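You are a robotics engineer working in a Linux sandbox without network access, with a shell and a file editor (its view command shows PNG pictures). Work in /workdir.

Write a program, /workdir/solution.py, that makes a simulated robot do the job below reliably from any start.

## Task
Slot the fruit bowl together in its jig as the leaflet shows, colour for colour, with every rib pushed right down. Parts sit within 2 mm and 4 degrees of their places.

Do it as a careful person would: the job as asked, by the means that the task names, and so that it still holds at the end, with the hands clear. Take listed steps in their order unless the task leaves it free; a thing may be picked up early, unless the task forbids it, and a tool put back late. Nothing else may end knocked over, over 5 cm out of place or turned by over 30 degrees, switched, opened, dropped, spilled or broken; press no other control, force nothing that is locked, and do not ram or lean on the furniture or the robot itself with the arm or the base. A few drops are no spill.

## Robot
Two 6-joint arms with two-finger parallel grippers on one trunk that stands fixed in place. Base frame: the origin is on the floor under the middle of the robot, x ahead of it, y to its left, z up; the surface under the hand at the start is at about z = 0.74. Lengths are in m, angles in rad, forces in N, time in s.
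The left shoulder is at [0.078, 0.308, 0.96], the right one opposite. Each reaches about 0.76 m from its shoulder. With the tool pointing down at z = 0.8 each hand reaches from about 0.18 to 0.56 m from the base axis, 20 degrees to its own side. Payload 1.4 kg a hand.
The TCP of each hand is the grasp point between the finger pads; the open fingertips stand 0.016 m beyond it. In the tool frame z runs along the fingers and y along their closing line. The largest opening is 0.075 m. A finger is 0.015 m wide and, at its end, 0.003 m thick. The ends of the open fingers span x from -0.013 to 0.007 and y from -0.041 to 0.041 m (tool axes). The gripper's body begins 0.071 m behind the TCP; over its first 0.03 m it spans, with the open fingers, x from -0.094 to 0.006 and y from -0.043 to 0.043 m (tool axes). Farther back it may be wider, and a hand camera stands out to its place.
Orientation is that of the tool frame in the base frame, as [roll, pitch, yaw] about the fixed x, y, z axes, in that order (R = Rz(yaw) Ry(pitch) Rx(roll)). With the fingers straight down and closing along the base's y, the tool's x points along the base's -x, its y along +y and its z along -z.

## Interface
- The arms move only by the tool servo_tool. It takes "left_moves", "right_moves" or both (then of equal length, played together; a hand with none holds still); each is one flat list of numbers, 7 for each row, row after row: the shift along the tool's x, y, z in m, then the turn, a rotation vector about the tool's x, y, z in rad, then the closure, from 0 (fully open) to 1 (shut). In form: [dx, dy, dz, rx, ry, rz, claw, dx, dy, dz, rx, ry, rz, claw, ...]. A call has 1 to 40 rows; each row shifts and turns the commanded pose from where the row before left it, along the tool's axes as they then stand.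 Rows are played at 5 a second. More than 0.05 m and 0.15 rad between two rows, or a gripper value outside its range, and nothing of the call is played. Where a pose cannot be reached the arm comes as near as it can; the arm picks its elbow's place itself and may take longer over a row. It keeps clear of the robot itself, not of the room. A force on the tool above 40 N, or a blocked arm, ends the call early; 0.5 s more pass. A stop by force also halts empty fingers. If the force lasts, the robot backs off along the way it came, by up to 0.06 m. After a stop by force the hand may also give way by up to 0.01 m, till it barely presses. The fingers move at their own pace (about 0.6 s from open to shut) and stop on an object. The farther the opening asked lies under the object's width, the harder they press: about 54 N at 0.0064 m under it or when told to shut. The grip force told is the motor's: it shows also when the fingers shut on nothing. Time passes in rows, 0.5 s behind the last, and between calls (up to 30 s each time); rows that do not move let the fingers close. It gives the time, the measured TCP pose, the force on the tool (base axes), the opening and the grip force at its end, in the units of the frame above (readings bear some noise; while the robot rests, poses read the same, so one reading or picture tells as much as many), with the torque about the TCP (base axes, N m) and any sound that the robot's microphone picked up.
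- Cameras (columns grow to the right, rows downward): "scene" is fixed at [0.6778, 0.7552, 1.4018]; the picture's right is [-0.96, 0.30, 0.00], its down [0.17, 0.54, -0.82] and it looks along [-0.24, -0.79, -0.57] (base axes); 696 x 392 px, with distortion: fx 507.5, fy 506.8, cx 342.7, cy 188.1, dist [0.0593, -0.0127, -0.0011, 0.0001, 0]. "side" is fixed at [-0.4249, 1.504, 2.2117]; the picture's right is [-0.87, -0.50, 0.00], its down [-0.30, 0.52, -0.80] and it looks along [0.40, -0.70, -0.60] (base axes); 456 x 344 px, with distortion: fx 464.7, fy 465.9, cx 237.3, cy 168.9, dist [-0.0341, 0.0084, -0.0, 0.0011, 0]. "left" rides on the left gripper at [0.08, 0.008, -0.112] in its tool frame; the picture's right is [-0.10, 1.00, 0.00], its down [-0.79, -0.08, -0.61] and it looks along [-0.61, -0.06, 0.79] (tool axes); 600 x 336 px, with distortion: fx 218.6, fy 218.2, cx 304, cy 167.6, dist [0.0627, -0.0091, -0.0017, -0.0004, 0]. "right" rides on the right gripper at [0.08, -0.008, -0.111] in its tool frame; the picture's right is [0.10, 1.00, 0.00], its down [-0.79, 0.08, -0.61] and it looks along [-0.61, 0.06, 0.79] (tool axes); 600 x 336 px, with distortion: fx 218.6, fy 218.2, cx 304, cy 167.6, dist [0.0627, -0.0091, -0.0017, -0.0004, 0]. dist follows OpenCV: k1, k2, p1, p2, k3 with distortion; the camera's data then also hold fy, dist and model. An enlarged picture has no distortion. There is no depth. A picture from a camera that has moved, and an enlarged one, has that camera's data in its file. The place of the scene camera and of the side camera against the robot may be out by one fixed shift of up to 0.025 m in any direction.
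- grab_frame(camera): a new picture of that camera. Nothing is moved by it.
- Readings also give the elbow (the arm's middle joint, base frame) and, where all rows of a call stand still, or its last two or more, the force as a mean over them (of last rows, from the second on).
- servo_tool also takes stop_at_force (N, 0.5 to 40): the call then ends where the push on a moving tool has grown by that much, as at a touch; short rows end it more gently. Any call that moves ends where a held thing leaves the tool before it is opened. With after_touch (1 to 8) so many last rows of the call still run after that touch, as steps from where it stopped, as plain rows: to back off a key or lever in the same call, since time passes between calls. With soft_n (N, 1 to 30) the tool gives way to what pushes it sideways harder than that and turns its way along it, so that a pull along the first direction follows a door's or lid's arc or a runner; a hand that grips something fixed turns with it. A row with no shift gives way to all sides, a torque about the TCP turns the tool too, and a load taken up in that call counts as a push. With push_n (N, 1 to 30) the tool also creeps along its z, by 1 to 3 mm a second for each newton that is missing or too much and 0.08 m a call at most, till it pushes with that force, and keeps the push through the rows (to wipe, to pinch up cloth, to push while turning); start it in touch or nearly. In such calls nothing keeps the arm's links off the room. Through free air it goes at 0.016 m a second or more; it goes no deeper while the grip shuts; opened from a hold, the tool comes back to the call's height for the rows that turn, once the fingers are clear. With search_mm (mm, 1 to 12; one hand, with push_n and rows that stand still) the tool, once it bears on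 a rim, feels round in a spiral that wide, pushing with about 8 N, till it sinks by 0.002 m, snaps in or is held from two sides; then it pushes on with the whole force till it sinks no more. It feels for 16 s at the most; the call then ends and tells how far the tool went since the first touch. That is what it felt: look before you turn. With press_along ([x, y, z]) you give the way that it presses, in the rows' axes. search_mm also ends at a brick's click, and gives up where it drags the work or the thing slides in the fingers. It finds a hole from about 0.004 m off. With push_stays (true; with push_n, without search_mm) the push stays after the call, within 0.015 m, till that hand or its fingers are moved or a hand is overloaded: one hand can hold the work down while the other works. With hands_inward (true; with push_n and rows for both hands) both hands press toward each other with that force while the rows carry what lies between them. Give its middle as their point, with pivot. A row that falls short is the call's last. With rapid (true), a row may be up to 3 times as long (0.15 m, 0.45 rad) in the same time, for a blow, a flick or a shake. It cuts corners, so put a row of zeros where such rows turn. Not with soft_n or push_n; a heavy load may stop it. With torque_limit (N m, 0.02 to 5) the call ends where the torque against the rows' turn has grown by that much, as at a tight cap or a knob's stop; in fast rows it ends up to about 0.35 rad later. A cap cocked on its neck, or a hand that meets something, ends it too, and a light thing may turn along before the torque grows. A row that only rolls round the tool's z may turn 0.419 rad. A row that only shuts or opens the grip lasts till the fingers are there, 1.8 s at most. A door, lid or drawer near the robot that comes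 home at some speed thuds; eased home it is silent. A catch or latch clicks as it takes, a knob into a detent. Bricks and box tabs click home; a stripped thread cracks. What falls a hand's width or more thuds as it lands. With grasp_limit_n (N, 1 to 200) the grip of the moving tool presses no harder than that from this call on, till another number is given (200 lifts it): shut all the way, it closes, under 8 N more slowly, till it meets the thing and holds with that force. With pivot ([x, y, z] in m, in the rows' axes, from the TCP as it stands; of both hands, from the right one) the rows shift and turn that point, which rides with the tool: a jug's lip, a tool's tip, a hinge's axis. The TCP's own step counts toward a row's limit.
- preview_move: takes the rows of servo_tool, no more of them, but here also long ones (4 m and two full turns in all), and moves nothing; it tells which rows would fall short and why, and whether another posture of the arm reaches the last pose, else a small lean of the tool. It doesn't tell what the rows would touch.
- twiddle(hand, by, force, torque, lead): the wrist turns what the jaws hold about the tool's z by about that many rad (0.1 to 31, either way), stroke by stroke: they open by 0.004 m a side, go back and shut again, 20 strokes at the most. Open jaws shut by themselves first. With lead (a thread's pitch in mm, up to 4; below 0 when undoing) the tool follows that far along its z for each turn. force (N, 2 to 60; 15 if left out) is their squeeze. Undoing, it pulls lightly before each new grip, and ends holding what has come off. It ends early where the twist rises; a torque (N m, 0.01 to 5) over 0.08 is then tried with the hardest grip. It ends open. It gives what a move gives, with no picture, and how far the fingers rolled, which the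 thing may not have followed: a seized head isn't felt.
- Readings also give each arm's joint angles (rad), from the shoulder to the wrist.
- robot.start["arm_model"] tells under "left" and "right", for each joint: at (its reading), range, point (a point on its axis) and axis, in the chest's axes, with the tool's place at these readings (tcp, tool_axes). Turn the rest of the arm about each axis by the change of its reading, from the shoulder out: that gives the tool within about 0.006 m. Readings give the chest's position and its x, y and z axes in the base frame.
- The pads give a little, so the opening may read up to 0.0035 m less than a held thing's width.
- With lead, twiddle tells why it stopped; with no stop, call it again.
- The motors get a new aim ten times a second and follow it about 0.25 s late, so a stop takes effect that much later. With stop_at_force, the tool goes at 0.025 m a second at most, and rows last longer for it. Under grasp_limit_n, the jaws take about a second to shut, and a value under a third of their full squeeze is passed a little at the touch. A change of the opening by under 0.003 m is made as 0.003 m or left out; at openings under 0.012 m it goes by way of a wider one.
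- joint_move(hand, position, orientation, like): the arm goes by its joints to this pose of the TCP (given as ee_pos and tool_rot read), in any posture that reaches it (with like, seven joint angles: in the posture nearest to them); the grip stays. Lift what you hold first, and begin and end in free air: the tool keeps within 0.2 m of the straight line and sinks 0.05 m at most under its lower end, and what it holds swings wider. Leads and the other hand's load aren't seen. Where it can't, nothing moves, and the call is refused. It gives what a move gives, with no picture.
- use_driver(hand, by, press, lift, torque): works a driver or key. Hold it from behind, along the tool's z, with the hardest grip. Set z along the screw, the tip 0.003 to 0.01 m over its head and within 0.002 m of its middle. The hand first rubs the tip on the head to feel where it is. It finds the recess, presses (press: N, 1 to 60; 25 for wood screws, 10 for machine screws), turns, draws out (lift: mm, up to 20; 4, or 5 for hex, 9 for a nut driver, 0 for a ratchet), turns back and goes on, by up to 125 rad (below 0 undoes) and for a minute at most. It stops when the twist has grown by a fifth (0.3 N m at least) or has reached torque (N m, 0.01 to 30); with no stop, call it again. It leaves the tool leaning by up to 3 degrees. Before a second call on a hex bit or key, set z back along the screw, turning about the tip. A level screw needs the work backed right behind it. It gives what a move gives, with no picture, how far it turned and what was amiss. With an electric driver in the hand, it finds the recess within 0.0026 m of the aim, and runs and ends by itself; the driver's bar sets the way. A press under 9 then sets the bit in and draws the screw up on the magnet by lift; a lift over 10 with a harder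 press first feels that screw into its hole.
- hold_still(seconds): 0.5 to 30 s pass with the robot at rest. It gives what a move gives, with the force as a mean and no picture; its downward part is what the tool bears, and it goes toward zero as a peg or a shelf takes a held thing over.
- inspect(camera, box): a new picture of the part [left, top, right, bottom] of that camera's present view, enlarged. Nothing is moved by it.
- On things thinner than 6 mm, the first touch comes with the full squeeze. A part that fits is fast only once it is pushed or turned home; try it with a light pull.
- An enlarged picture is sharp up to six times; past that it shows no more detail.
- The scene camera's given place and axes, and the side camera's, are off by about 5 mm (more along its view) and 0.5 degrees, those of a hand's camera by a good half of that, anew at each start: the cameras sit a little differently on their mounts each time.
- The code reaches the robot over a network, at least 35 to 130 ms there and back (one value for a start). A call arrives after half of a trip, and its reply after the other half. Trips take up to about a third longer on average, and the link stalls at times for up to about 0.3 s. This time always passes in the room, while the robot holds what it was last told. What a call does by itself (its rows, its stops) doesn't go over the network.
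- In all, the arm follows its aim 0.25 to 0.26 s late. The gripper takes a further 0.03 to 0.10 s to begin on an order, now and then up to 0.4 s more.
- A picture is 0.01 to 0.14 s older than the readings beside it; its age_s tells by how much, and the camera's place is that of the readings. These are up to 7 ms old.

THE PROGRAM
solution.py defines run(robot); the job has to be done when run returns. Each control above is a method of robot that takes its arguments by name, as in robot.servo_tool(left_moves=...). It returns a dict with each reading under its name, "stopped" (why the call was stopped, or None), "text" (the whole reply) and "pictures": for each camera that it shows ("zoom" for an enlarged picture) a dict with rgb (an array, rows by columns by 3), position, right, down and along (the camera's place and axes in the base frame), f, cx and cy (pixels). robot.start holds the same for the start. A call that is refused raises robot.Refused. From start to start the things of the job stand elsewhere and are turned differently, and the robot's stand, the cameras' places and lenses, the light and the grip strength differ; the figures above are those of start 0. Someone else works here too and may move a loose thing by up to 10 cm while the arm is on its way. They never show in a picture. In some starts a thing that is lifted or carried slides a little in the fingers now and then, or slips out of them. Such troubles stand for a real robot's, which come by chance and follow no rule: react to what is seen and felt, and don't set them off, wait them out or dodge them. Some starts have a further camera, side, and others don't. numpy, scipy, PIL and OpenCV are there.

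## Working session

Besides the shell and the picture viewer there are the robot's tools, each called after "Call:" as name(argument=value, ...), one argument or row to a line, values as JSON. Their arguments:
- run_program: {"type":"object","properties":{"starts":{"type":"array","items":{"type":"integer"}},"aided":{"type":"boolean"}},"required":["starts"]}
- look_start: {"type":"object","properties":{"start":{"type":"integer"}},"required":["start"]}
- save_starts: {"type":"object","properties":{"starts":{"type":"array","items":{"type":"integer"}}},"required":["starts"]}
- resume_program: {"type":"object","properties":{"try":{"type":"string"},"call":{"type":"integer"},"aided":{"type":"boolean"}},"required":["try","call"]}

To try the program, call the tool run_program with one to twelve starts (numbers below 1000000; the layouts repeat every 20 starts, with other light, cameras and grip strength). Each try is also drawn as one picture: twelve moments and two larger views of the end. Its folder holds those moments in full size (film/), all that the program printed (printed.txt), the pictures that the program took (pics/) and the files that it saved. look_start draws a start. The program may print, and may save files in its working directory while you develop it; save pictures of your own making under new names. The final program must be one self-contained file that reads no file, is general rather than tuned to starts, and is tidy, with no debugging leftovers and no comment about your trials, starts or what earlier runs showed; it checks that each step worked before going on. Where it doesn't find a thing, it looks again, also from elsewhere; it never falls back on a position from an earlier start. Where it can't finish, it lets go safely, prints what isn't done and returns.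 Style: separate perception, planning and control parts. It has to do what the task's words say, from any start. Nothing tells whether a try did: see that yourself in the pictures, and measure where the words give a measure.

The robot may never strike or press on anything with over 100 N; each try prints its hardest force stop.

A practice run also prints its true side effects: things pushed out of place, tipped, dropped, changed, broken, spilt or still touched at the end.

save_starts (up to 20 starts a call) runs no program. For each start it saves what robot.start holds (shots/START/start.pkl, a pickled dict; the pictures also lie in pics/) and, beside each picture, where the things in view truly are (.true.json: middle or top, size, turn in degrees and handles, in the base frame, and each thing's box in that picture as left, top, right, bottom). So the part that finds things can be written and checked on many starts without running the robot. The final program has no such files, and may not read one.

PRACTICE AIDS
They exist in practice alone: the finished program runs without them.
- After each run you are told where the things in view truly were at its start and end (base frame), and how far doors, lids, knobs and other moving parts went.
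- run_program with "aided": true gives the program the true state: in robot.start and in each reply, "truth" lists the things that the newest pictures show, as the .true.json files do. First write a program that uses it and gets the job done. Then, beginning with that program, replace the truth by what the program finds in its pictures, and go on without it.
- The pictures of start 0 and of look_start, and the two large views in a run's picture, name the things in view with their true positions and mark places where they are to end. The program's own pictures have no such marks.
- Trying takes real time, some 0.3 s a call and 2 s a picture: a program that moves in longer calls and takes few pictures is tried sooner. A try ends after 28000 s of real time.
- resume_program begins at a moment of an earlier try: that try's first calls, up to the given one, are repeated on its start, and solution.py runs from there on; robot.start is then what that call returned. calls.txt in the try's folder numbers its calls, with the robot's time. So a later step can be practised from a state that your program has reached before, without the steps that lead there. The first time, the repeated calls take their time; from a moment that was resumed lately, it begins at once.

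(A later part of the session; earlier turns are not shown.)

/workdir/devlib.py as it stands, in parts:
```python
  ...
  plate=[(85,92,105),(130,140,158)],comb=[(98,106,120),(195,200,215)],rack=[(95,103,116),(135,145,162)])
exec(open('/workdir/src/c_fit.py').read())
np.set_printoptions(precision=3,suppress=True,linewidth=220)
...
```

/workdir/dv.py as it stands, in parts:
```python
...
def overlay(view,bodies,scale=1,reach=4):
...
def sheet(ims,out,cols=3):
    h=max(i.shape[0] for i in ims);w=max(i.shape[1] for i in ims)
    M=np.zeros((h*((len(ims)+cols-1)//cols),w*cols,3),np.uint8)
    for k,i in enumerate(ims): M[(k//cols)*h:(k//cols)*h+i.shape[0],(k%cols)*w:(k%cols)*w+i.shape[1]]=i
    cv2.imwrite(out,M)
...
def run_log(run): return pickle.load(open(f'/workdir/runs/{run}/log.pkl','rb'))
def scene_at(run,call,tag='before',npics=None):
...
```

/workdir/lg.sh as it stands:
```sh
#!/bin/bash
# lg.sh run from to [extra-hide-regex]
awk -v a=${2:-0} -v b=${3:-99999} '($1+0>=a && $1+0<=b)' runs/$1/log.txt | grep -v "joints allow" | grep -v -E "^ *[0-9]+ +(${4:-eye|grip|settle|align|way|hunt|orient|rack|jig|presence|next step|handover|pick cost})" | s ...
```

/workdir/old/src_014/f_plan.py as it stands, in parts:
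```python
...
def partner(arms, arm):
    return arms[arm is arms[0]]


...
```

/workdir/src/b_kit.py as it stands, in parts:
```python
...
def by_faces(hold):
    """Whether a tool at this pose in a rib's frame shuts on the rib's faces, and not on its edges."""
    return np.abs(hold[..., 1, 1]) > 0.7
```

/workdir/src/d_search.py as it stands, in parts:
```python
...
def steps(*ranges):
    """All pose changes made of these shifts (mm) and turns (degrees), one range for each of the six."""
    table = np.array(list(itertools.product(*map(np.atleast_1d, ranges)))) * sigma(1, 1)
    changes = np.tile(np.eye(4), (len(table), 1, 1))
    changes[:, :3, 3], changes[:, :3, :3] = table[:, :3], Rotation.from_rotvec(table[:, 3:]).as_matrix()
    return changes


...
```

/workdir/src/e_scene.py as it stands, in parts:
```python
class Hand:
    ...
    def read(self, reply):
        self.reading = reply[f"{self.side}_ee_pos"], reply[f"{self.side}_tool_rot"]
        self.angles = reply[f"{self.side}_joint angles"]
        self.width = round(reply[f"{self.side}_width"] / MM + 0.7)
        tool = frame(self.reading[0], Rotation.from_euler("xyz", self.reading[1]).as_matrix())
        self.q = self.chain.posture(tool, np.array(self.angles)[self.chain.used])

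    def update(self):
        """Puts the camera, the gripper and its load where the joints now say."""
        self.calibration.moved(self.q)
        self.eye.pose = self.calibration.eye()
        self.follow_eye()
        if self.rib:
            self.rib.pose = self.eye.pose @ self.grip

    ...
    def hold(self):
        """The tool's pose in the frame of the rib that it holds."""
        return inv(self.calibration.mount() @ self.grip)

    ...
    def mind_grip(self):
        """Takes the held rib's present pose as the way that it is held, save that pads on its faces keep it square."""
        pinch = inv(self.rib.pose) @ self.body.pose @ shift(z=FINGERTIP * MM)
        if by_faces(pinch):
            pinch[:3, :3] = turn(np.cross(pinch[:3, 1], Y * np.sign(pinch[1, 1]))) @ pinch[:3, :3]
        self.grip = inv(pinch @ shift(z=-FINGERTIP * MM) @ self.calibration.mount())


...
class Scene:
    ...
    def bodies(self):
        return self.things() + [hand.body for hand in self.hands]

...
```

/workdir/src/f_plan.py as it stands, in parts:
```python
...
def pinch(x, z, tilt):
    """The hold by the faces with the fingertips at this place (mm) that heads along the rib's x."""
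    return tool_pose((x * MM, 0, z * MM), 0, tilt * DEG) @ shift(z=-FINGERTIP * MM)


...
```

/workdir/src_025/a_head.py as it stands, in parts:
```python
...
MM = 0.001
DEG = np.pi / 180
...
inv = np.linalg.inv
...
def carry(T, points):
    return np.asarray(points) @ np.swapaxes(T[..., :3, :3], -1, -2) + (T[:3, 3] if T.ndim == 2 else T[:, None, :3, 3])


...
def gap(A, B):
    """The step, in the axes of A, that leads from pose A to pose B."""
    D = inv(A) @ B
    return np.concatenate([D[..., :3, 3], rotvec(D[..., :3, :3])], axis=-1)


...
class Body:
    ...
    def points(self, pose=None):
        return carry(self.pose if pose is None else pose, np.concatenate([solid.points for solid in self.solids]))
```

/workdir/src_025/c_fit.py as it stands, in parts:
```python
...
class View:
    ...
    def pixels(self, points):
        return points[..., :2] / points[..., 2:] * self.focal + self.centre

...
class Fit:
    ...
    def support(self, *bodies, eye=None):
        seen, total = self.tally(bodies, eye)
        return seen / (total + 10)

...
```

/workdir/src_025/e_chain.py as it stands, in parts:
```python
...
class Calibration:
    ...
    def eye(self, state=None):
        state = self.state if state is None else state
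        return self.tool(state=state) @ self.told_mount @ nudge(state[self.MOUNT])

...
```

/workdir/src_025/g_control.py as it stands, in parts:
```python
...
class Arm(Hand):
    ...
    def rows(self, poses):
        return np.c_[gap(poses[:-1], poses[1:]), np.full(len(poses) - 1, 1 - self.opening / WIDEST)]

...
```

```bash
cd /workdir && cat /tmp/shw.py /tmp/gr.py; cat dv.py; ls runs/026_start180 | head -20; ls runs/026_start180/look09* | tr '\n' ' '
```

```text
import sys;sys.path.insert(0,'/workdir')
from dv import *
ims=[]
for a in sys.argv[1:]:
    run,c=a.split(':');im=cv2.imread(f'/workdir/runs/{run}/look{int(c):04d}.jpg')
    if im.shape[1]>1300: im=cv2.resize(im,None,fx=1300/im.shape[1],fy=1300/im.shape[1])
    cv2.putText(im,a,(5,15),0,0.5,(0,0,255));ims.append(im)
sheet(ims,'/tmp/s.png',1)
exec(open('/workdir/dv.py').read())
np.set_printoptions(precision=1,suppress=True,linewidth=220,floatmode='fixed')
run,a,b,side=sys.argv[1],int(sys.argv[2]),int(sys.argv[3]),sys.argv[4];every=int(sys.argv[5]) if len(sys.argv)>5 else 1
start,log=run_log(run);ch=Chain(start,side)
tm=inv(ch.forward(Hand(dict(start,pictures=start['pictures0']),side).q))@camera_pose(start['pictures0'][side])
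last=None;n=0
for e in log:
    if e['tag']=='play' and e['side']==side: last=e
    if e['tag']=='after' and a<=e['call']<=b and e['held'][side] is not None:
        n+=1
        if n%every: continue
        name,pose=e['ribs'][e['held'][side]];pat=next(p for p in PATTERNS if p.name==name)
        seat=min((e['jig']@s for s in pat.seats()),key=lambda s:np.linalg.norm(s[:2,3]-pose[:2,3]));seat=seat if seat[:3,0]@pose[:3,0]>0 else seat@FLIP
        tool=e['eyes'][side]@inv(tm@nudge(e['state'][side][18:24]));hold=inv(pose)@tool
        c=Calibration(ch,tm,e['q'][side]);c.state=e['state'][side];c.play=e['play'][side]
        print(e['call'],'rib',gap(seat,pose)/U6,'tip',fingertip(hold)/MM,'padnormal',hold[[0,2],1]/DEG,'tilt %.0f'%(np.arcsin(hold[0,2])/DEG),'F',np.array(last['F']),'tq',np.array(last['tq'])*10,'eye-cal',(gap(c.tool(),tool)/U6))
import json,pickle,glob,os,sys,time
for _f in sorted(glob.glob('/workdir/src/*.py')): exec(compile(open(_f).read(),_f,'exec'))
np.set_printoptions(precision=3,suppress=True,linewidth=220)
def note(*a): print(*a)
def keep(*a,**k): pass
def loadpic(f):
    c=json.load(open(f+'.json'));c['rgb']=cv2.imread(f+'.png')[:,:,::-1].copy();return c
def told(c):
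    U,_,V=np.linalg.svd(np.array([c['right'],c['down'],c['along']]).T);return frame(c['position'],U@V)
def overlay(view,bodies,scale=1,reach=4):
    m=Marks(view,bodies,reach)
    im=cv2.resize(np.clip(view.rgb,0,255).astype(np.uint8)[:,:,::-1],None,fx=scale,fy=scale,interpolation=cv2.INTER_CUBIC).copy()
    if m.bodies:
        pl,sc=m.match(np.zeros(len(m.pixels)),1.0)
        for p,s in zip(m.pixels,sc):
            q=np.round((p+0.5)*scale-0.5).astype(int)
            im[max(0,q[1]-(scale>1)):q[1]+1,max(0,q[0]-(scale>1)):q[0]+1]=(0,255,0) if s>0.4 else (255,0,255)
    return im
def sheet(ims,out,cols=3):
    h=max(i.shape[0] for i in ims);w=max(i.shape[1] for i in ims)
    M=np.zeros((h*((len(ims)+cols-1)//cols),w*cols,3),np.uint8)
    for k,i in enumerate(ims): M[(k//cols)*h:(k//cols)*h+i.shape[0],(k%cols)*w:(k%cols)*w+i.shape[1]]=i
    cv2.imwrite(out,M)
def load_start(n): return pickle.load(open(f'/workdir/shots/{n}/start.pkl','rb'))
def true_jig(n): return frame([0.532,-0.045+{1:-.05,13:-.05,6:-.1,11:-.1,12:-.1}.get(n%20,0),0.749],turn(Z*-6*DEG))
U6=sigma(1,1)
import functools as _ft
@_ft.cache
def pic_index(run):
    calls=[int(l.split()[0]) for l in open(f'/workdir/runs/{run}/calls.txt') if 'grab_frame' in l or 'inspect' in l]
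    files=sorted((f for f in glob.glob(f'/workdir/runs/{run}/pics/*.png') if not os.path.basename(f).startswith('000')),key=lambda f:int(os.path.basename(f).split('_')[0]))
    return dict(zip(calls[-len(files):],[f[:-4] for f in files]))
@_ft.cache
def run_log(run): return pickle.load(open(f'/workdir/runs/{run}/log.pkl','rb'))
def scene_at(run,call,tag='before',npics=None):
    start,log=run_log(run)
    start=dict(start,pictures={c:dict(p,rgb=np.zeros((336,600,3),np.uint8)) for c,p in start['pictures0'].items()})
    e=[e for e in log if e['tag']==tag and e['call']<=call][-1]
    H=[Hand(start,'left'),Hand(start,'right')];S=Scene(H);PN={p.name:p for p in PATTERNS}
    S.jig=Body(jig_solids(),e['jig']);S.racks={k:Body(rack_solids(6 if k=='long' else 7),p) for k,p in e['racks'].items()};S.ribs=[Rib(PN[n],p) for n,p in e['ribs']]
    S.seats={S.ribs[k]:s for k,s in e['seated'].items()}
    for r,l in zip(S.ribs,e.get('lost',[])): r.lost=l
    H[0].partner,H[1].partner=H[::-1]
    for m in H:
        s=m.side;m.width=e['width'][s] if 'width' in e else max(6,e['opening'][s]);c=m.calibration
        m.q=c.q=e['q'][s];c.play=e['play'][s];c.state=e['state'][s].copy();m.opening=e['opening'][s];c.covariance=e['cov'][s].astype(float)
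        if e['held'][s] is not None: m.rib=S.ribs[e['held'][s]];m.grip=inv(e['eyes'][s])@m.rib.pose
        m.update()
    idx=pic_index(run);views={}
    c=e['call']
    while c in idx and len(views)<(npics or 2):
        p=loadpic(idx[c]);m=min(H,key=lambda m:np.linalg.norm(m.eye.pose[:3,3]-p['position']))
        if m in views: break
        views[m]=View(p,m.eye,p['f']/m.camera['f']);c-=1
    hands=[m for m in H if m in views]
    return S,hands,[views[m] for m in hands]
def old_stills(run,calls,name):
    out=[]
    for c in calls:
        S,hs,vs=scene_at(run,c,'after',1)
        out.append(vs[0].still([h.body for h in S.hands]))
    rib=next(r for r in S.ribs if r.pattern.name==name and r not in S.seats and (r.pose[2,3]>0.76));rib.lost=True
    return S,rib,out
def load_stills(f):
    e,k,vs,truth=pickle.load(open(f,'rb'));S=Scene([]);PN={p.name:p for p in PATTERNS}
    S.jig=Body(jig_solids(),e['jig']);S.racks={k:Body(rack_solids(6 if k=='long' else 7),p) for k,p in e['racks'].items()};S.ribs=[Rib(PN[n],p) for n,p in e['ribs']]
    for r,l in zip(S.ribs,e['lost']): r.lost=l
    S.seats={S.ribs[k]:s for k,s in e['seated'].items()};views=[]
    for d in vs:
        v=View.__new__(View);v.rgb=d['rgb'].astype(np.float32);v.size=np.array(v.rgb.shape[1::-1]);v.valid=np.unpackbits(d['valid'])[:v.size.prod()].reshape(v.size[::-1])>0
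        v.eye=Body(pose=d['eye']);v.focal,v.centre,v.zoom=d['focal'],d['centre'],d['zoom'];views.append(v)
    return S,S.ribs[k],views,truth
calls.txt
film
film.png
log.pkl
log.txt
look0024.jpg
look0027.jpg
look0033.jpg
look0041.jpg
look0043.jpg
look0045.jpg
look0060.jpg
look0063.jpg
look0066.jpg
look0071.jpg
look0074.jpg
look0077.jpg
look0082.jpg
look0087.jpg
look0093.jpg
runs/026_start180/look0902.jpg runs/026_start180/look0907.jpg runs/026_start180/look0910.jpg runs/026_start180/look0913.jpg runs/026_start180/look0920.jpg runs/026_start180/look0924.jpg runs/026_start180/look0928.jpg runs/026_start180/look0932.jpg runs/026_start180/look0936.jpg runs/026_start180/look0940.jpg runs/026_start180/look0946.jpg runs/026_start180/look0950.jpg runs/026_start180/look0954.jpg runs/026_start180/look0958.jpg runs/026_start180/look0962.jpg runs/026_start180/look0966.jpg runs/026_start180/look0972.jpg runs/026_start180/look0978.jpg runs/026_start180/look0982.jpg runs/026_start180/look0986.jpg runs/026_start180/look0991.jpg runs/026_start180/look0999.jpg 
```

```bash
cd /workdir && python3 /tmp/shw.py 026_start180:910 026_start180:924 026_start180:958 026_start180:978 && ./lg.sh 026_start180 890 990 "settle|way|orient|rack|jig|presence|handover|pick cost|woods|take aim|eye" 170 | head -60; python3 /tmp/gr.py 026_start180 890 990 right
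```

```text
 892 grasp right [-0.5 -0.4 -0.9 -0.2 -0.1 0.1] width 6 6
 893 next step 4.6 right [ 0.2 0.0 41.9]
 893 SET IN lean 0.0 [ 35.2 82.1 123.3 81.1 171.1 37.0]
 899 hunt [55.4 41.1 56.8 29.9] [ 0.6 -0.5 -0.5 1.0 -0.0 0.4]
 899 slid [ 2.0 -0.3 1.4 0.8 -0.4 0.4]
 899 grip [-0.5 -0.1 0.6 -0.2 -0.1 0.0] sup [0.54, 0.68] doubt [0.8 0.2 0.4 0.3 0.4 0.2]
 902 hunt [55.2 56.5 57.1 47.8] [-0.4 1.3 -1.2 3.4 0.6 -0.2]
 902 slid [-0.1 1.0 1.1 3.4 -0.5 -0.3]
 902 grip [ 0.3 -0.1 1.4 -0.1 -0.6 -0.2] sup [0.45, 0.67] doubt [0.6 0.2 0.4 0.3 0.4 0.2]
 902 align [-0.9 0.2 3.9 -0.1 -0.9 -0.0]
 907 hunt [60.5 58.7 53.0 60.1] [ 0.1 -0.0 -0.0 -0.1 0.0 0.0]
 907 slid [-0.6 0.1 -2.5 -0.2 1.4 0.0]
 907 grip [-0.0 -0.1 -0.0 -0.1 0.0 -0.0] sup [0.49, 0.68] doubt [0.6 0.2 0.4 0.3 0.4 0.2]
 907 align [-1.5 0.2 -4.0 -0.3 0.7 -0.1]
 910 hunt [58.3 58.2 44.9 58.0] [ 0.1 -0.0 -0.0 -0.1 -0.0 0.0]
 910 slid [ 0.2 -0.1 0.1 -0.2 -0.1 0.0]
 910 grip [-0.0 -0.1 0.0 -0.2 0.0 -0.0] sup [0.47, 0.68] doubt [0.6 0.2 0.4 0.3 0.4 0.2]
 910 align [-0.7 -0.1 -2.0 -0.4 0.4 0.0]
 913 hunt [54.4 55.5 42.6 49.8] [ 0.3 -0.1 1.5 0.1 -1.1 -0.1]
 913 slid [ 1.1 -0.2 5.3 0.1 -3.8 -0.2]
 913 grip [-0.0 -0.0 0.2 0.0 -0.1 -0.1] sup [0.4, 0.69] doubt [0.6 0.2 0.6 0.3 0.4 0.2]
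 913 align [ 0.6 0.2 6.4 0.1 -4.0 0.1]
 920 hunt [56.4 54.6 57.4 51.7] [ 0.1 -0.0 -0.2 0.1 0.0 -0.1]
 920 slid [ 0.1 -0.0 -0.2 0.2 0.5 -0.2]
 920 grip [-0.0 0.1 0.0 0.1 -0.4 -0.1] sup [0.38, 0.74] doubt [0.6 0.2 0.6 0.3 0.5 0.2]
 920 align [ 0.6 0.4 1.6 0.2 -0.1 0.1]
 924 hunt [61.5 53.1 49.1 64.3] [ 0.1 0.0 -0.3 0.1 -0.0 -0.1]
 924 slid [-0.3 0.2 0.0 0.3 0.4 -0.1]
 924 grip [ 0.0 0.1 -0.1 0.1 -0.1 -0.0] sup [0.43, 0.76] doubt [0.5 0.2 0.7 0.3 0.5 0.2]
 924 down 0 low 11 [ 0.6 0.1 18.3 0.6 0.2 -0.0]
 928 hunt [64.0 62.1 63.8 53.0] [ 0.0 0.0 0.3 0.2 -0.0 -0.1]
 928 slid [-0.7 0.1 1.1 0.3 0.8 -0.0]
 928 grip [-0.0 0.1 -0.2 0.2 -0.0 0.0] sup [0.44, 0.78] doubt [0.5 0.2 0.7 0.3 0.4 0.2]
 928 down 1 low 11 [ 0.5 0.1 19.3 0.7 0.4 -0.2]
 932 hunt [60.5 48.3 46.0 51.7] [-0.1 0.1 0.2 0.2 0.2 -0.0]
 932 slid [0.1 0.3 0.1 0.4 0.0 0.0]
 932 grip [ 0.1 0.2 -0.1 0.2 -0.2 0.1] sup [0.45, 0.74] doubt [0.5 0.2 0.7 0.3 0.4 0.2]
 932 down 2 low 11 [ 0.7 0.1 18.7 0.6 -0.6 -0.1]
 936 hunt [64.4 55.3 52.2 51.4] [-0.0 0.0 -0.1 0.2 0.1 -0.1]
 936 slid [-0.5 0.1 -0.4 0.3 0.5 -0.0]
 936 grip [ 0.0 0.1 -0.0 0.2 -0.0 0.0] sup [0.45, 0.78] doubt [0.6 0.2 0.7 0.3 0.5 0.2]
 936 down 3 low 11 [ 0.6 0.1 18.2 0.5 -0.0 -0.2]
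 940 hunt [61.7 48.2 50.8 45.2] [ 0.0 0.1 0.1 0.2 -0.1 -0.1]
 940 slid [-0.0 0.2 0.7 0.4 0.0 -0.0]
 940 grip [ 0.0 0.1 -0.2 0.2 0.0 0.0] sup [0.44, 0.74] doubt [0.6 0.2 0.7 0.3 0.5 0.2]
 940 down 4 low 11 [ 0.9 0.1 18.5 0.7 -0.4 -0.1]
 940 TROUBLE the short maple rib does not go into its slots
 942 next step 10.1 right [ 0.7 -0.3 33.8]
 942 SET IN lean 0.0 [ 33.7 87.8 115.8 86.9 168.9 36.6]
 946 hunt [56.3 52.9 51.3 39.9] [-0.0 0.1 0.4 0.3 -0.1 -0.1]
 946 slid [ 0.3 0.2 0.6 0.5 -0.7 -0.1]
 946 grip [ 0.1 0.1 -0.3 0.2 -0.1 -0.0] sup [0.39, 0.71] doubt [0.6 0.2 0.8 0.3 0.5 0.2]
 950 hunt [60.1 55.8 53.4 53.1] [-0.1 0.1 0.9 0.3 0.5 -0.1]
 950 slid [-0.6 0.1 1.0 0.5 1.5 -0.1]
 950 grip [-0.0 0.1 0.3 0.3 -0.0 -0.0] sup [0.39, 0.8] doubt [0.6 0.2 0.8 0.3 0.5 0.2]
 950 down 0 low 11 [ 0.8 -0.2 20.6 0.5 1.1 -0.1]
 954 hunt [60.1 52.3 53.3 51.7] [-0.2 0.1 0.5 0.4 0.3 -0.1]
 954 slid [-1.0 0.3 1.5 0.8 2.0 -0.0]
 954 grip [ 0.1 0.3 -0.1 0.5 -0.1 0.1] sup [0.4, 0.78] doubt [0.6 0.2 0.7 0.3 0.5 0.2]
 954 down 1 low 11 [ 0.8 -0.1 21.3 0.6 1.4 0.0]
899 rib [-1.4 -1.4 76.4 -0.6  0.1 -0.1] tip [-1.0 -0.4 40.0] padnormal [0.0 0.2] tilt 15 F [1.6 0.0 0.4] tq [0.2 0.6 0.4] eye-cal [-0.2 -0.1 -0.3 -0.0  0.0  0.1]
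902 rib [-0.9 -0.5 61.4 -0.2 -0.9 -0.2] tip [-0.4 -0.1 37.7] padnormal [-0.2  0.1] tilt 14 F [-0.5 -0.8  1.0] tq [0.0 0.1 0.0] eye-cal [-0.3 -0.3 -0.5  0.1 -0.0  0.0]
907 rib [-1.4 -0.6 53.4 -0.4  0.8 -0.1] tip [-0.8 -0.4 40.2] padnormal [-0.0  0.1] tilt 15 F [-4.6 -2.6 -1.3] tq [ 0.3 -0.2 -0.3] eye-cal [-0.1  0.3  0.3 -0.0  0.1  0.0]
910 rib [-0.7 -0.9 55.3 -0.5  0.4  0.1] tip [-0.8 -0.4 40.1] padnormal [-0.0  0.2] tilt 15 F [ 4.6  2.2 -1.7] tq [ 0.4  0.1 -0.5] eye-cal [ 0.4  0.0  0.8  0.0  0.2 -0.1]
913 rib [ 0.6 -0.5 37.2  0.1 -3.9 -0.0] tip [ 0.5 -0.2 34.6] padnormal [-0.1 -0.0] tilt 11 F [0.7 0.4 0.6] tq [-0.4  0.2  0.0] eye-cal [-0.6  0.2 -1.0  0.0  0.0 -0.0]
920 rib [ 0.6 -0.3 32.3  0.3  0.0 -0.0] tip [ 0.4 -0.2 34.7] padnormal [-0.1 -0.1] tilt 11 F [-0.7 -0.4  0.2] tq [-0.5 -0.4 -0.8] eye-cal [-0.3  0.1 -0.0  0.0  0.1  0.0]
924 rib [ 0.6  0.1 18.3  0.6  0.2 -0.0] tip [ 0.4 -0.3 34.8] padnormal [-0.0 -0.1] tilt 11 F [-4.9 -1.7  1.7] tq [ 0.0 -1.8 -0.3] eye-cal [-0.5 -0.2 -1.2  0.1  0.1  0.0]
928 rib [ 0.5  0.1 19.3  0.7  0.4 -0.2] tip [ 0.7 -0.3 34.0] padnormal [ 0.0 -0.2] tilt 12 F [-1.4 -0.3  4.0] tq [-0.4 -1.6 -0.3] eye-cal [-0.3  0.0 -1.4  0.0  0.1 -0.0]
932 rib [ 0.7  0.1 18.7  0.6 -0.6 -0.1] tip [ 0.5 -0.4 33.9] padnormal [ 0.1 -0.2] tilt 12 F [-3.8 -1.5  4.5] tq [-0.1  2.6 -0.1] eye-cal [-0.5  0.4 -1.6  0.1 -0.0 -0.1]
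936 rib [ 0.6  0.1 18.2  0.5 -0.0 -0.2] tip [ 0.7 -0.3 34.3] padnormal [ 0.0 -0.2] tilt 12 F [-1.5 -0.2  3.8] tq [-0.1  0.0  0.3] eye-cal [-0.6 -0.2 -1.5  0.1  0.1 -0.0]
940 rib [ 0.9  0.1 18.5  0.7 -0.4 -0.1] tip [ 0.7 -0.3 33.8] padnormal [ 0.0 -0.2] tilt 13 F [-0.5 -0.4  4.7] tq [-0.1  1.2  0.0] eye-cal [-0.4  0.2 -1.5  0.1 -0.0 -0.1]
946 rib [ 1.4  0.1 18.0  0.8 -1.2 -0.1] tip [ 0.7 -0.4 33.5] padnormal [-0.0 -0.2] tilt 12 F [-0.5 -0.4  4.7] tq [-0.1  1.2  0.0] eye-cal [-0.2  0.3 -1.4  0.0 -0.1 -0.1]
950 rib [ 0.8 -0.2 20.6  0.5  1.1 -0.1] tip [ 0.4 -0.2 32.3] padnormal [-0.0 -0.3] tilt 13 F [-0.5  0.8  2.0] tq [-0.4 -2.7 -0.2] eye-cal [-0.2 -0.2 -0.9  0.1 -0.1 -0.2]
954 rib [ 0.8 -0.1 21.3  0.6  1.4  0.0] tip [ 0.4 -0.2 30.9] padnormal [ 0.1 -0.5] tilt 15 F [-3.0  0.2  4.4] tq [-0.7 -2.8 -0.4] eye-cal [-0.2 -0.0 -1.5  0.1  0.0 -0.1]
958 rib [ 0.7  0.0 21.2  1.0  1.5 -0.0] tip [ 0.5 -0.1 30.3] padnormal [ 0.1 -0.7] tilt 17 F [-3.0 -0.2  5.2] tq [-0.5 -2.7 -0.2] eye-cal [-0.5 -0.2 -1.6  0.1  0.0 -0.1]
962 rib [ 0.7  0.0 21.0  1.0  1.5  0.1] tip [ 0.8 -0.2 30.2] padnormal [ 0.2 -0.7] tilt 19 F [-3.0 -0.8  4.8] tq [-1.1 -1.8 -0.4] eye-cal [-0.5  0.2 -1.7  0.0  0.1 -0.2]
966 rib [ 0.8  0.1 21.1  1.0  1.4  0.1] tip [ 1.1 -0.1 30.2] padnormal [ 0.2 -0.8] tilt 21 F [-2.7 -0.1  6.1] tq [-0.4 -1.6  0.0] eye-cal [-0.9 -0.3 -1.3  0.0  0.0 -0.1]
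972 rib [-0.8  0.1 11.0  0.4  3.9  0.2] tip [ 0.9 -0.6 39.3] padnormal [ 0.3 -0.1] tilt 24 F [-2.7 -0.1  6.1] tq [-0.4 -1.6  0.0] eye-cal [-0.6 -0.1 -1.2 -0.0 -0.1 -0.2]
978 rib [-0.7 -0.1 10.1  0.3  3.9  0.2] tip [ 0.7 -0.6 39.5] padnormal [ 0.2 -0.0] tilt 24 F [-2.7 -0.1  6.1] tq [-0.4 -1.6  0.0] eye-cal [-0.6 -0.2 -1.1  0.1 -0.2 -0.2]
982 rib [-0.5 -0.1 13.0 -0.2  2.6  0.3] tip [ 1.0 -0.5 39.9] padnormal [0.0 0.3] tilt 26 F [-0.1 -0.5  3.9] tq [0.0 3.6 0.7] eye-cal [-0.9 -0.1 -0.2  0.0  0.3 -0.1]
986 rib [-0.8 -0.1  2.0  0.2  0.4 -0.1] tip [ 0.8 -0.6 39.4] padnormal [-0.0  0.0] tilt 26 F [-2.3 -0.7  0.9] tq [-0.2 -0.1  0.0] eye-cal [-0.3  0.4 -0.4 -0.0  0.2 -0.0]
```

View /tmp/s.png

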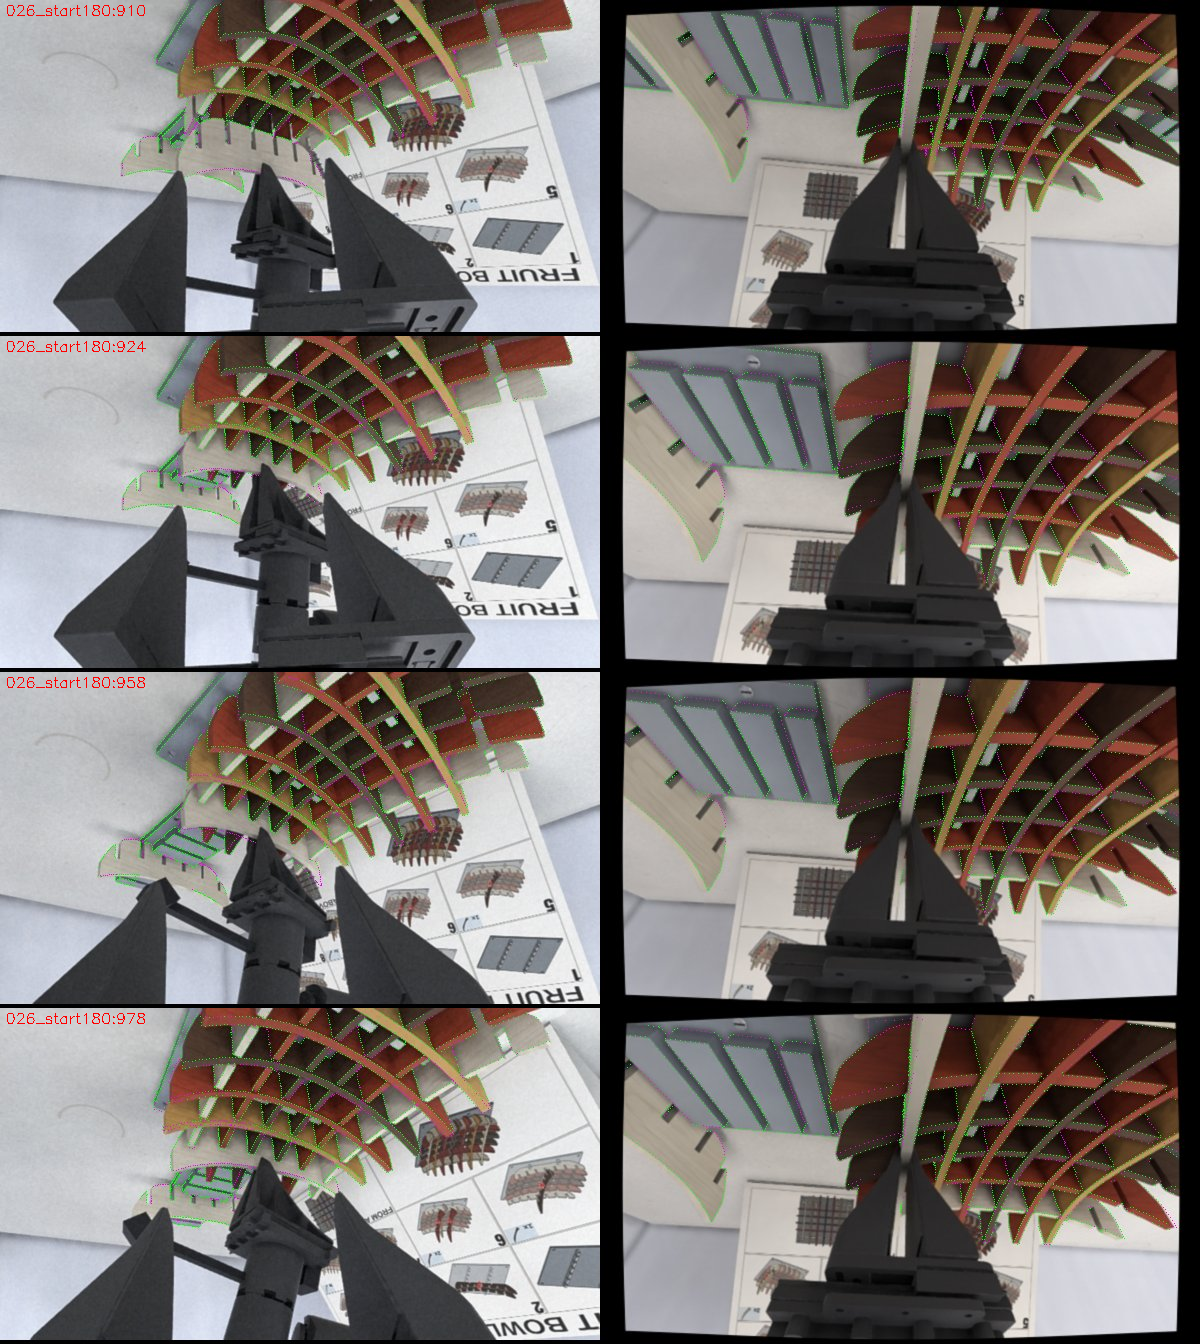

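```bash
cd /workdir && cat src/c_fit.py; sed -n '/^def hunt/,/^def /p' src/d_search.py
```

```text
# ======================================================================================
# Perception: fitting the model's edges to pictures
# ======================================================================================

def camera_pose(picture):
    axes = np.transpose([picture["right"], picture["down"], picture["along"]])
    return frame(picture["position"], Rotation.from_matrix(axes).as_matrix())


class View:
    """A picture without distortion, taken by the camera `eye` (a Body)."""

    def __init__(self, picture, eye, zoom=1.0):
        self.eye = eye
        self.focal = np.array([picture["f"], picture.get("fy", picture["f"])])
        self.centre = np.array([picture["cx"], picture["cy"]])
        rgb = np.ascontiguousarray(picture["rgb"])
        if picture.get("dist") is not None:
            K = np.array([[self.focal[0], 0, self.centre[0]], [0, self.focal[1], self.centre[1]], [0, 0, 1]])
            maps = cv2.initUndistortRectifyMap(K, np.asarray(picture["dist"], float), None, K,
                                               rgb.shape[1::-1], cv2.CV_32FC1)
            rgb = cv2.remap(rgb, *maps, cv2.INTER_CUBIC)
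            self.valid = ((maps[0] > 1) & (maps[0] < rgb.shape[1] - 2) & (maps[1] > 1) & (maps[1] < rgb.shape[0] - 2))
        else:
            self.valid = np.ones(rgb.shape[:2], bool)
        self.rgb = cv2.GaussianBlur(rgb.astype(np.float32), (0, 0), 0.6)
        self.size = np.array(rgb.shape[1::-1])
        self.zoom = zoom

    def pixels(self, points):
        return points[..., :2] / points[..., 2:] * self.focal + self.centre

    def sample(self, pixels, image=None):
        pixels = pixels.astype(np.float32)
        return cv2.remap(self.rgb if image is None else image, pixels[..., 0], pixels[..., 1],
                         cv2.INTER_LINEAR, borderMode=cv2.BORDER_REPLICATE)

    def still(self, grippers):
        """Cuts the view loose from its hand, and blanks out the grippers where they now are."""
        self.valid = self.valid & (cv2.dilate((Sketch(self, grippers).face > 0).astype(np.uint8), np.ones((7, 7))) == 0)
        self.eye = Body(pose=self.eye.pose)
        return self


NEAR = 8 * MM


def in_front(polygon):
    """The part of a polygon (camera axes) that lies before the lens."""
    if polygon[:, 2].min() >= NEAR:
        return polygon
    kept = []
    for a, b in zip(polygon, np.roll(polygon, -1, axis=0)):
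        if a[2] >= NEAR:
            kept.append(a)
        if (a[2] >= NEAR) != (b[2] >= NEAR):
            kept.append(a + (b - a) * (NEAR - a[2]) / (b[2] - a[2]))
    return np.array(kept)


class Sketch:
    """What a view would show of these bodies: the nearest face at each pixel, and each face's colour."""

    def __init__(self, view, bodies):
        self.view = view
        width, height = view.size
        self.face = np.zeros((height, width), np.int32)
        self.depth = np.full((height, width), np.inf, np.float32)
        self.drawn = []
        colours, known = [[TABLE_COLOUR]], [[True]]
        count = 1
        for body in bodies:
            for solid in body.solids:
                if self.draw(solid, inv(view.eye.pose) @ body.pose, count):
                    self.drawn.append((body, solid, count))
                    up = np.clip(solid.normals @ body.pose[2, :3], -0.3, 1)[:, None]
                    colours.append(solid.colour[0] + (solid.colour[1] - solid.colour[0]) * up)
                    known.append([body.modelled] * len(up))
                    count += len(up)
        self.colours, self.known = np.concatenate(colours), np.concatenate(known)

    def draw(self, solid, T, first):
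        view = self.view
        corners = carry(T, solid.corners)
        if corners[:, 2].max() < NEAR:
            return False
        normals = solid.normals @ T[:3, :3].T
        offsets = (normals * corners[solid.anchor]).sum(1)
        shown = [k for k in np.flatnonzero(offsets < -1e-6) if corners[solid.faces[k], 2].max() > NEAR]
        shown.sort(key=lambda k: 1 if k >= len(offsets) - 2 else -np.linalg.norm(corners[solid.faces[k]].sum(0)))
        polygons = [view.pixels(in_front(corners[solid.faces[k]])) for k in shown]
        if not polygons:
            return False
        every = np.concatenate(polygons)
        low = np.clip(np.floor(every.min(0)), 0, view.size).astype(int)
        high = np.clip(np.ceil(every.max(0)) + 1, 0, view.size).astype(int)
        if (high <= low).any():
            return False
        patch = np.full((high - low)[::-1], -1, np.int32)
        for k, polygon in zip(shown, polygons):
            cv2.fillPoly(patch, [np.round((polygon - low) * 8).astype(np.int32)], int(k), shift=3)
        v, u = np.nonzero(patch >= 0)
        k = patch[v, u]
        u, v = u + low[0], v + low[1]
        slope = (normals[k, 0] * (u - view.centre[0]) / view.focal[0]
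                 + normals[k, 1] * (v - view.centre[1]) / view.focal[1] + normals[k, 2])
        depth = np.clip(offsets[k] / np.minimum(slope, -1e-6), corners[:, 2].min(), corners[:, 2].max())
        nearer = depth < self.depth[v, u]
        u, v = u[nearer], v[nearer]
        self.depth[v, u], self.face[v, u] = depth[nearer], first + k[nearer]
        return True

    def edges(self):
        """For each drawn solid, the edge points in sight, with their normals and expected colour steps."""
        view = self.view
        for body, solid, first in self.drawn:
            if not body.modelled:
                continue
            T = inv(view.eye.pose) @ body.pose
            points = carry(T, solid.points)
            index = np.flatnonzero(points[:, 2] > 3 * NEAR)
            pixels = view.pixels(points[index])
            inside = ((pixels > 4) & (pixels < view.size - 5)).all(1)
            index, pixels = index[inside], pixels[inside]
            along = view.pixels(points[index] + MM * solid.tangents[index] @ T[:3, :3].T) - pixels
            scale = np.linalg.norm(along, axis=1) + 1e-9
            normals = along[:, ::-1] * (1, -1) / scale[:, None]
            spots = np.round(pixels + normals * np.array([-1.6, 1.6])[:, None, None]).astype(int)
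            sides = self.face[spots[..., 1], spots[..., 0]]
            steps = self.colours[sides[1]] - self.colours[sides[0]]
            own = (sides[:, :, None] == first + solid.beside[index]).any(axis=(0, 2))
            good = (own & self.known[sides].all(0) & view.valid[spots[..., 1], spots[..., 0]].all(0)
                    & (np.linalg.norm(steps, axis=1) > 14))
            if good.any():
                yield body, solid, index[good], pixels[good], normals[good], steps[good], scale[good]


class Marks:
    """The model's edge points in one view, and how much the picture looks like them across each edge."""

    def __init__(self, view, bodies, reach):
        self.view = view
        found = list(Sketch(view, bodies).edges())
        self.bodies = [f[0] for f in found for _ in f[2]]
        if not found:
            return
        self.local = np.concatenate([f[1].points[f[2]] for f in found])
        self.pixels, self.normals, self.steps, scale = (np.concatenate([f[k] for f in found]) for k in (3, 4, 5, 6))
        self.offsets = np.arange(-reach, reach + 1)
        across = np.arange(-reach - 1, reach + 2)[None, :, None] * self.normals[:, None]
        sideways = (self.normals[:, ::-1] * (1, -1) * np.clip(0.6 * scale, 0.5, 2.5)[:, None])[:, None]
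        profile = sum(view.sample(self.pixels[:, None] + across + k * sideways) for k in (-1, 0, 1)) / 3
        slope = profile[:, 2:] - profile[:, :-2]
        contrast = np.linalg.norm(self.steps, axis=1)
        response = np.einsum("ijk,ik->ij", slope, self.steps / contrast[:, None])
        before, here, after = response[:, :-2], response[:, 1:-1], response[:, 2:]
        peak = (here > before) & (here >= after) & (here > 5)
        self.places = self.offsets[1:-1] + np.where(peak, 0.5 * (after - before) / (2 * here - before - after + 1e-6), 0)
        self.strength = peak * np.minimum(1, here / (6 + 0.15 * contrast[:, None])) ** 2
        self.weight = np.minimum(1, scale * 1.2) * np.minimum(1, contrast / 50)
        self.grain = 0.25 * scale

    def members(self, body):
        return np.array([b is body for b in self.bodies], bool)

    def slopes(self, free):
        """How far each point moves across its edge (pixels) for a step of each free body."""
        view = self.view
        J = np.zeros((len(self.local), 6 * len(free)))
        for body in set(self.bodies):
            rows = self.members(body)
            T = inv(view.eye.pose) @ body.pose
            points = carry(T, self.local[rows])
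            flat = self.normals[rows] * view.focal / points[:, 2:]
            pull = np.c_[flat, -(flat * points[:, :2]).sum(1) / points[:, 2]]
            if view.eye in free:
                k = 6 * free.index(view.eye)
                J[rows, k:k + 6] = -np.c_[pull, np.cross(points, pull)]
            if body in free:
                k = 6 * free.index(body)
                pull = pull @ T[:3, :3]
                J[rows, k:k + 6] = np.c_[pull, np.cross(self.local[rows], pull)]
        return J

    def match(self, moved, spread):
        """The likeliest picture edge for each point once it has moved so far, and how good that is."""
        spread = np.hypot(spread, self.grain)[:, None]
        score = self.strength * np.exp(-0.5 * ((self.places - moved[:, None]) / spread) ** 2)
        best = score.argmax(1)
        rows = np.arange(len(best))
        return self.places[rows, best], score[rows, best]


class Belief:
    """What is known beforehand of a body's pose, alone or against another body (sigma: 3 in m, 3 in rad)."""

    def __init__(self, body, sigma, base=None, at=np.eye(4)):
        self.body, self.base, self.sigma, self.at = body, base, np.asarray(sigma, float), at
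        self.expected = (body.pose if base is None else inv(base.pose) @ body.pose) @ at

    def error(self, body_step=np.zeros(6), base_step=np.zeros(6)):
        pose = self.body.pose @ nudge(body_step) @ self.at
        if self.base is not None:
            pose = inv(self.base.pose @ nudge(base_step)) @ pose
        return gap(self.expected, pose) / self.sigma

    def linearised(self, free):
        error = self.error()
        J = np.zeros((6, 6 * len(free)))
        for k, step in enumerate(np.eye(6) * 1e-5):
            if self.body in free:
                J[:, 6 * free.index(self.body) + k] = (self.error(body_step=step) - error) / 1e-5
            if self.base in free:
                J[:, 6 * free.index(self.base) + k] = (self.error(base_step=step) - error) / 1e-5
        return error, J


class Fit:
    """Moves the bodies named in the beliefs till the model's edges lie on those of the pictures."""

    def __init__(self, views, bodies, beliefs, reaches=(8, 4, 3), follow=lambda: None):
        self.free = free = list(dict.fromkeys(belief.body for belief in beliefs))
        for reach in reaches:
            follow()
            self.marks = [m for m in (Marks(view, bodies, round(reach * view.zoom ** 0.6)) for view in views) if m.bodies]
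            slopes = [m.slopes(free) for m in self.marks]
            error, prior = (np.concatenate(part) for part in zip(*(b.linearised(free) for b in beliefs)))
            step = np.zeros(6 * len(free))
            for share in np.geomspace(0.6, 0.15, 8):
                H, g = prior.T @ prior, -prior.T @ error
                for m, J in zip(self.marks, slopes):
                    spread = max(0.7, share * m.offsets[-1])
                    place, score = m.match(J @ step, spread)
                    weighted = J.T * (m.weight * score / (1 + spread + m.grain) ** 2)
                    H, g = H + weighted @ J, g + weighted @ place
                step = np.linalg.solve(H, g)
            for k, body in enumerate(free):
                body.pose = body.pose @ nudge(step[6 * k:6 * k + 6])
        follow()
        self.covariance = np.linalg.inv(H)
        self.scores = [m.match(J @ step, 1.0)[1] for m, J in zip(self.marks, slopes)]

    def tally(self, bodies, eye=None):
        """How much of these bodies' edges the pictures (or those of one eye) bear out, and how much they should."""
        seen = total = 0.0
        for m, score in zip(self.marks, self.scores):
            if eye in (None, m.view.eye):
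                rows = np.any([m.members(body) for body in bodies], axis=0)
                seen, total = seen + m.weight[rows] @ score[rows], total + m.weight[rows].sum()
        return seen, total

    def support(self, *bodies, eye=None):
        seen, total = self.tally(bodies, eye)
        return seen / (total + 10)

    def belies(self, bodies, eye, share):
        """Whether enough of these bodies should be in sight, yet less than this share of their edges is."""
        seen, total = self.tally(bodies, eye)
        return total > 20 and seen < share * (total + 10)

    def covariance_of(self, body):
        k = 6 * self.free.index(body)
        return self.covariance[k:k + 6, k:k + 6]

    def doubt(self, body):
        return np.sqrt(np.diag(self.covariance_of(body)))


def hunt(views, bodies, body, poses, spread, count=3, margin=0.0):
    """Moves the body to the one of these poses that fits best, if that is better by the margin; gives its support."""
    scores = sum(search(view, bodies, [body], poses @ inv(body.pose)) for view in views)
    found, present = [], body.pose
    for guess in [present] + best_apart(poses, scores, count, 4, 2):
        body.pose = guess
        support = Fit(views, bodies, [Belief(body, spread)]).support(body)
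        found.append((support + margin * (guess is present), support, body.pose))
    _, support, body.pose = max(found, key=lambda entry: entry[0])
    note("  hunt", np.array([entry[1] for entry in found]) * 100, gap(present, body.pose) / U6)
    return support


def flat(mm, degrees):
```

```bash
cd /workdir && cat > /tmp/z1.py <<'E'
exec(open('/workdir/dv.py').read())
run=sys.argv[1];ims=[]
for c in map(int,sys.argv[2:]):
    for tag in ('before','after'):
        S,hs,vs=scene_at(run,c,tag)
        holder=next(h for h in S.hands if h.rib);rib=holder.rib
        k=[i for i,h in enumerate(hs) if h is not holder][0]
        v=vs[k]
        im=overlay(v,S.bodies(),3)
        P=carry(inv(v.eye.pose),rib.points());px=(P[:,:2]/P[:,2:]*v.focal+v.centre)*3
        c0=px.mean(0).astype(int);x0=max(0,c0[0]-320);y0=max(0,c0[1]-170)
        ims.append(im[y0:y0+340,x0:x0+640])
sheet(ims,'/tmp/s.png',2)
E
python3 /tmp/z1.py 026_start180 902 910 913
```

```text
(no output)
```

View /tmp/s.png

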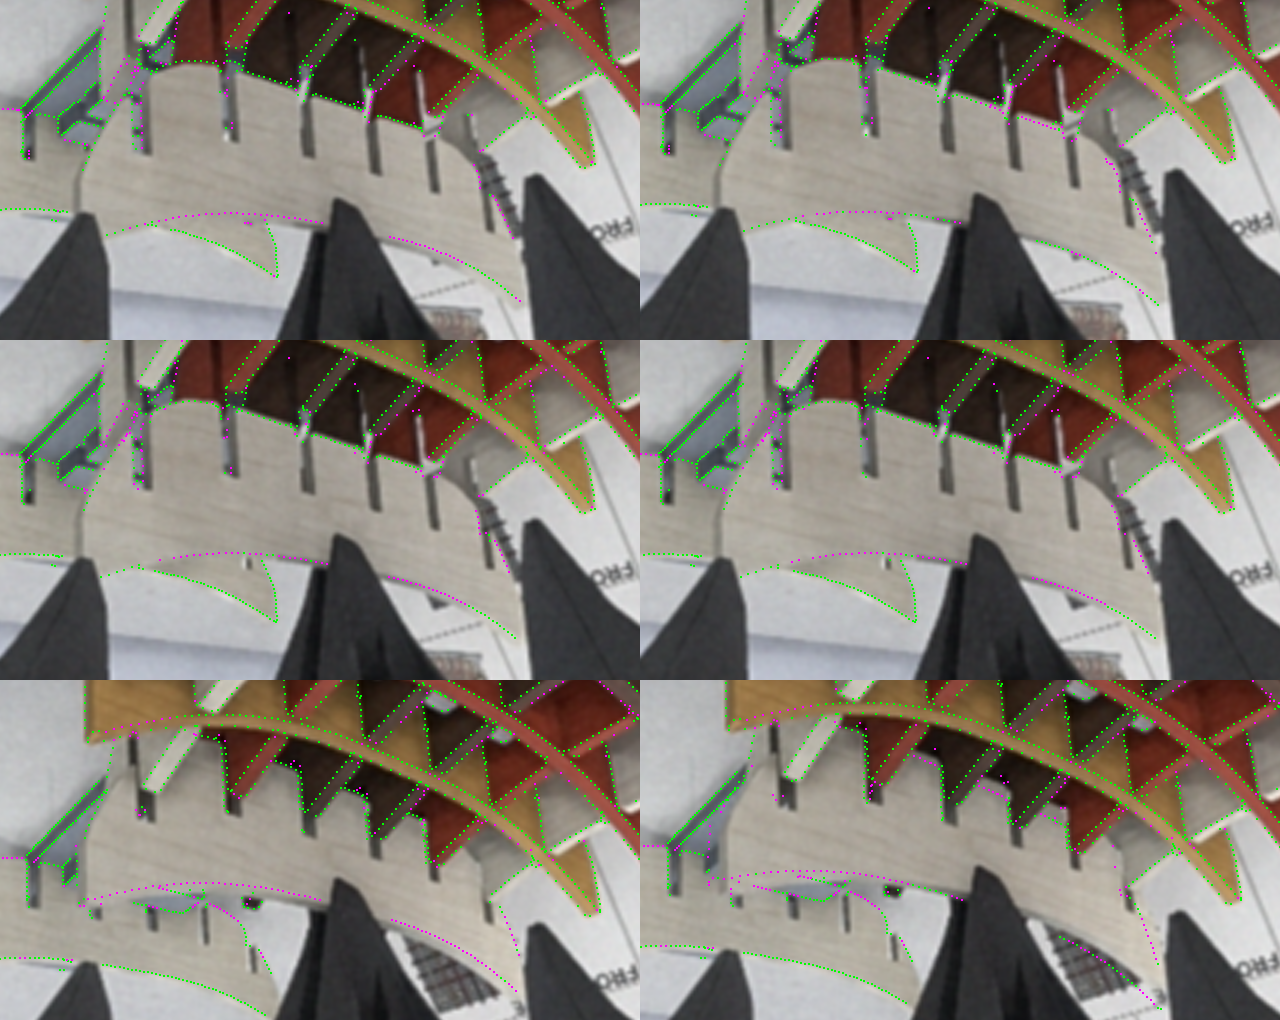

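```bash
cd /workdir && cat > /tmp/track.py <<'E'
exec(open('/workdir/dv.py').read())
def note(*a): pass
np.set_printoptions(precision=1,suppress=True,linewidth=220,floatmode='fixed')
variant=sys.argv[1];woods=sys.argv[2].split(',');runs=sys.argv[3:]
import inspect as _i
src=open('/workdir/src/c_fit.py').read()
if variant!='0':
    src=src.replace("yield body, solid, index[good], pixels[good], normals[good], steps[good], scale[good]",
      "inner=((sides>=first)&(sides<first+len(solid.normals))).all(0)&bool(getattr(body,'held',0))\n                if VAR=='drop': good&=~inner\n                yield body, solid, index[good], pixels[good], normals[good], steps[good], scale[good], inner[good]")
    src=src.replace("        before, here, after = response[:, :-2]","        inner=np.concatenate([f[7] for f in found]);response[inner]=np.abs(response[inner])\n        before, here, after = response[:, :-2]")
    if variant=='half': src=src.replace("self.grain = 0.25 * scale","self.grain = 0.25 * scale;self.weight[inner]*=0.4")
VAR=variant
exec(src)
out=[]
for run in runs:
    start,log=run_log(run);holds=[];cur=None
    for e in log:
        if e['tag']!='before': continue
        h=[(s,k) for s,k in e['held'].items() if k is not None]
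        key=h[0] if h else None
        if key!=cur:
            cur=key
            if key: holds.append((key,[]))
        if key: holds[-1][1].append(e['call'])
    for (side,k),calls in holds:
        S,hs,vs=scene_at(run,calls[0])
        name=S.ribs[k].pattern.name
        if not any(w in name for w in woods): continue
        grip=None;rows=[]
        for c in calls:
            S,hs,vs=scene_at(run,c)
            H=next(h for h in S.hands if h.rib);H.rib.held=1
            if len(hs)<2 or not by_faces(H.hold()): continue
            if grip is None: p0=H.pinch()
            else: H.grip=grip;H.update()
            fit=S.fit(hs,vs,(),False);H.mind_grip();grip=H.grip
            g=gap(p0,H.pinch());d=(H.pinch()-p0)[:3,3]/MM
            rows.append((c,d[0],d[2],g[4]/DEG,fit.support(H.rib,eye=H.partner.eye)))
        if rows: out.append((run,name,side,np.array(rows)))
pickle.dump(out,open(f'/tmp/track_{variant}_{runs[0][:3]}.pkl','wb'))
E
R=$(ls runs | grep ^026_); (time python3 /tmp/track.py 0 maple $R) 2>&1 | grep -v ^$ | tail -4 & (python3 /tmp/track.py abs maple $R 2>&1 | tail -4); wait
```

```text
real	3m27.704s
user	2m57.832s
sys	0m1.121s
```

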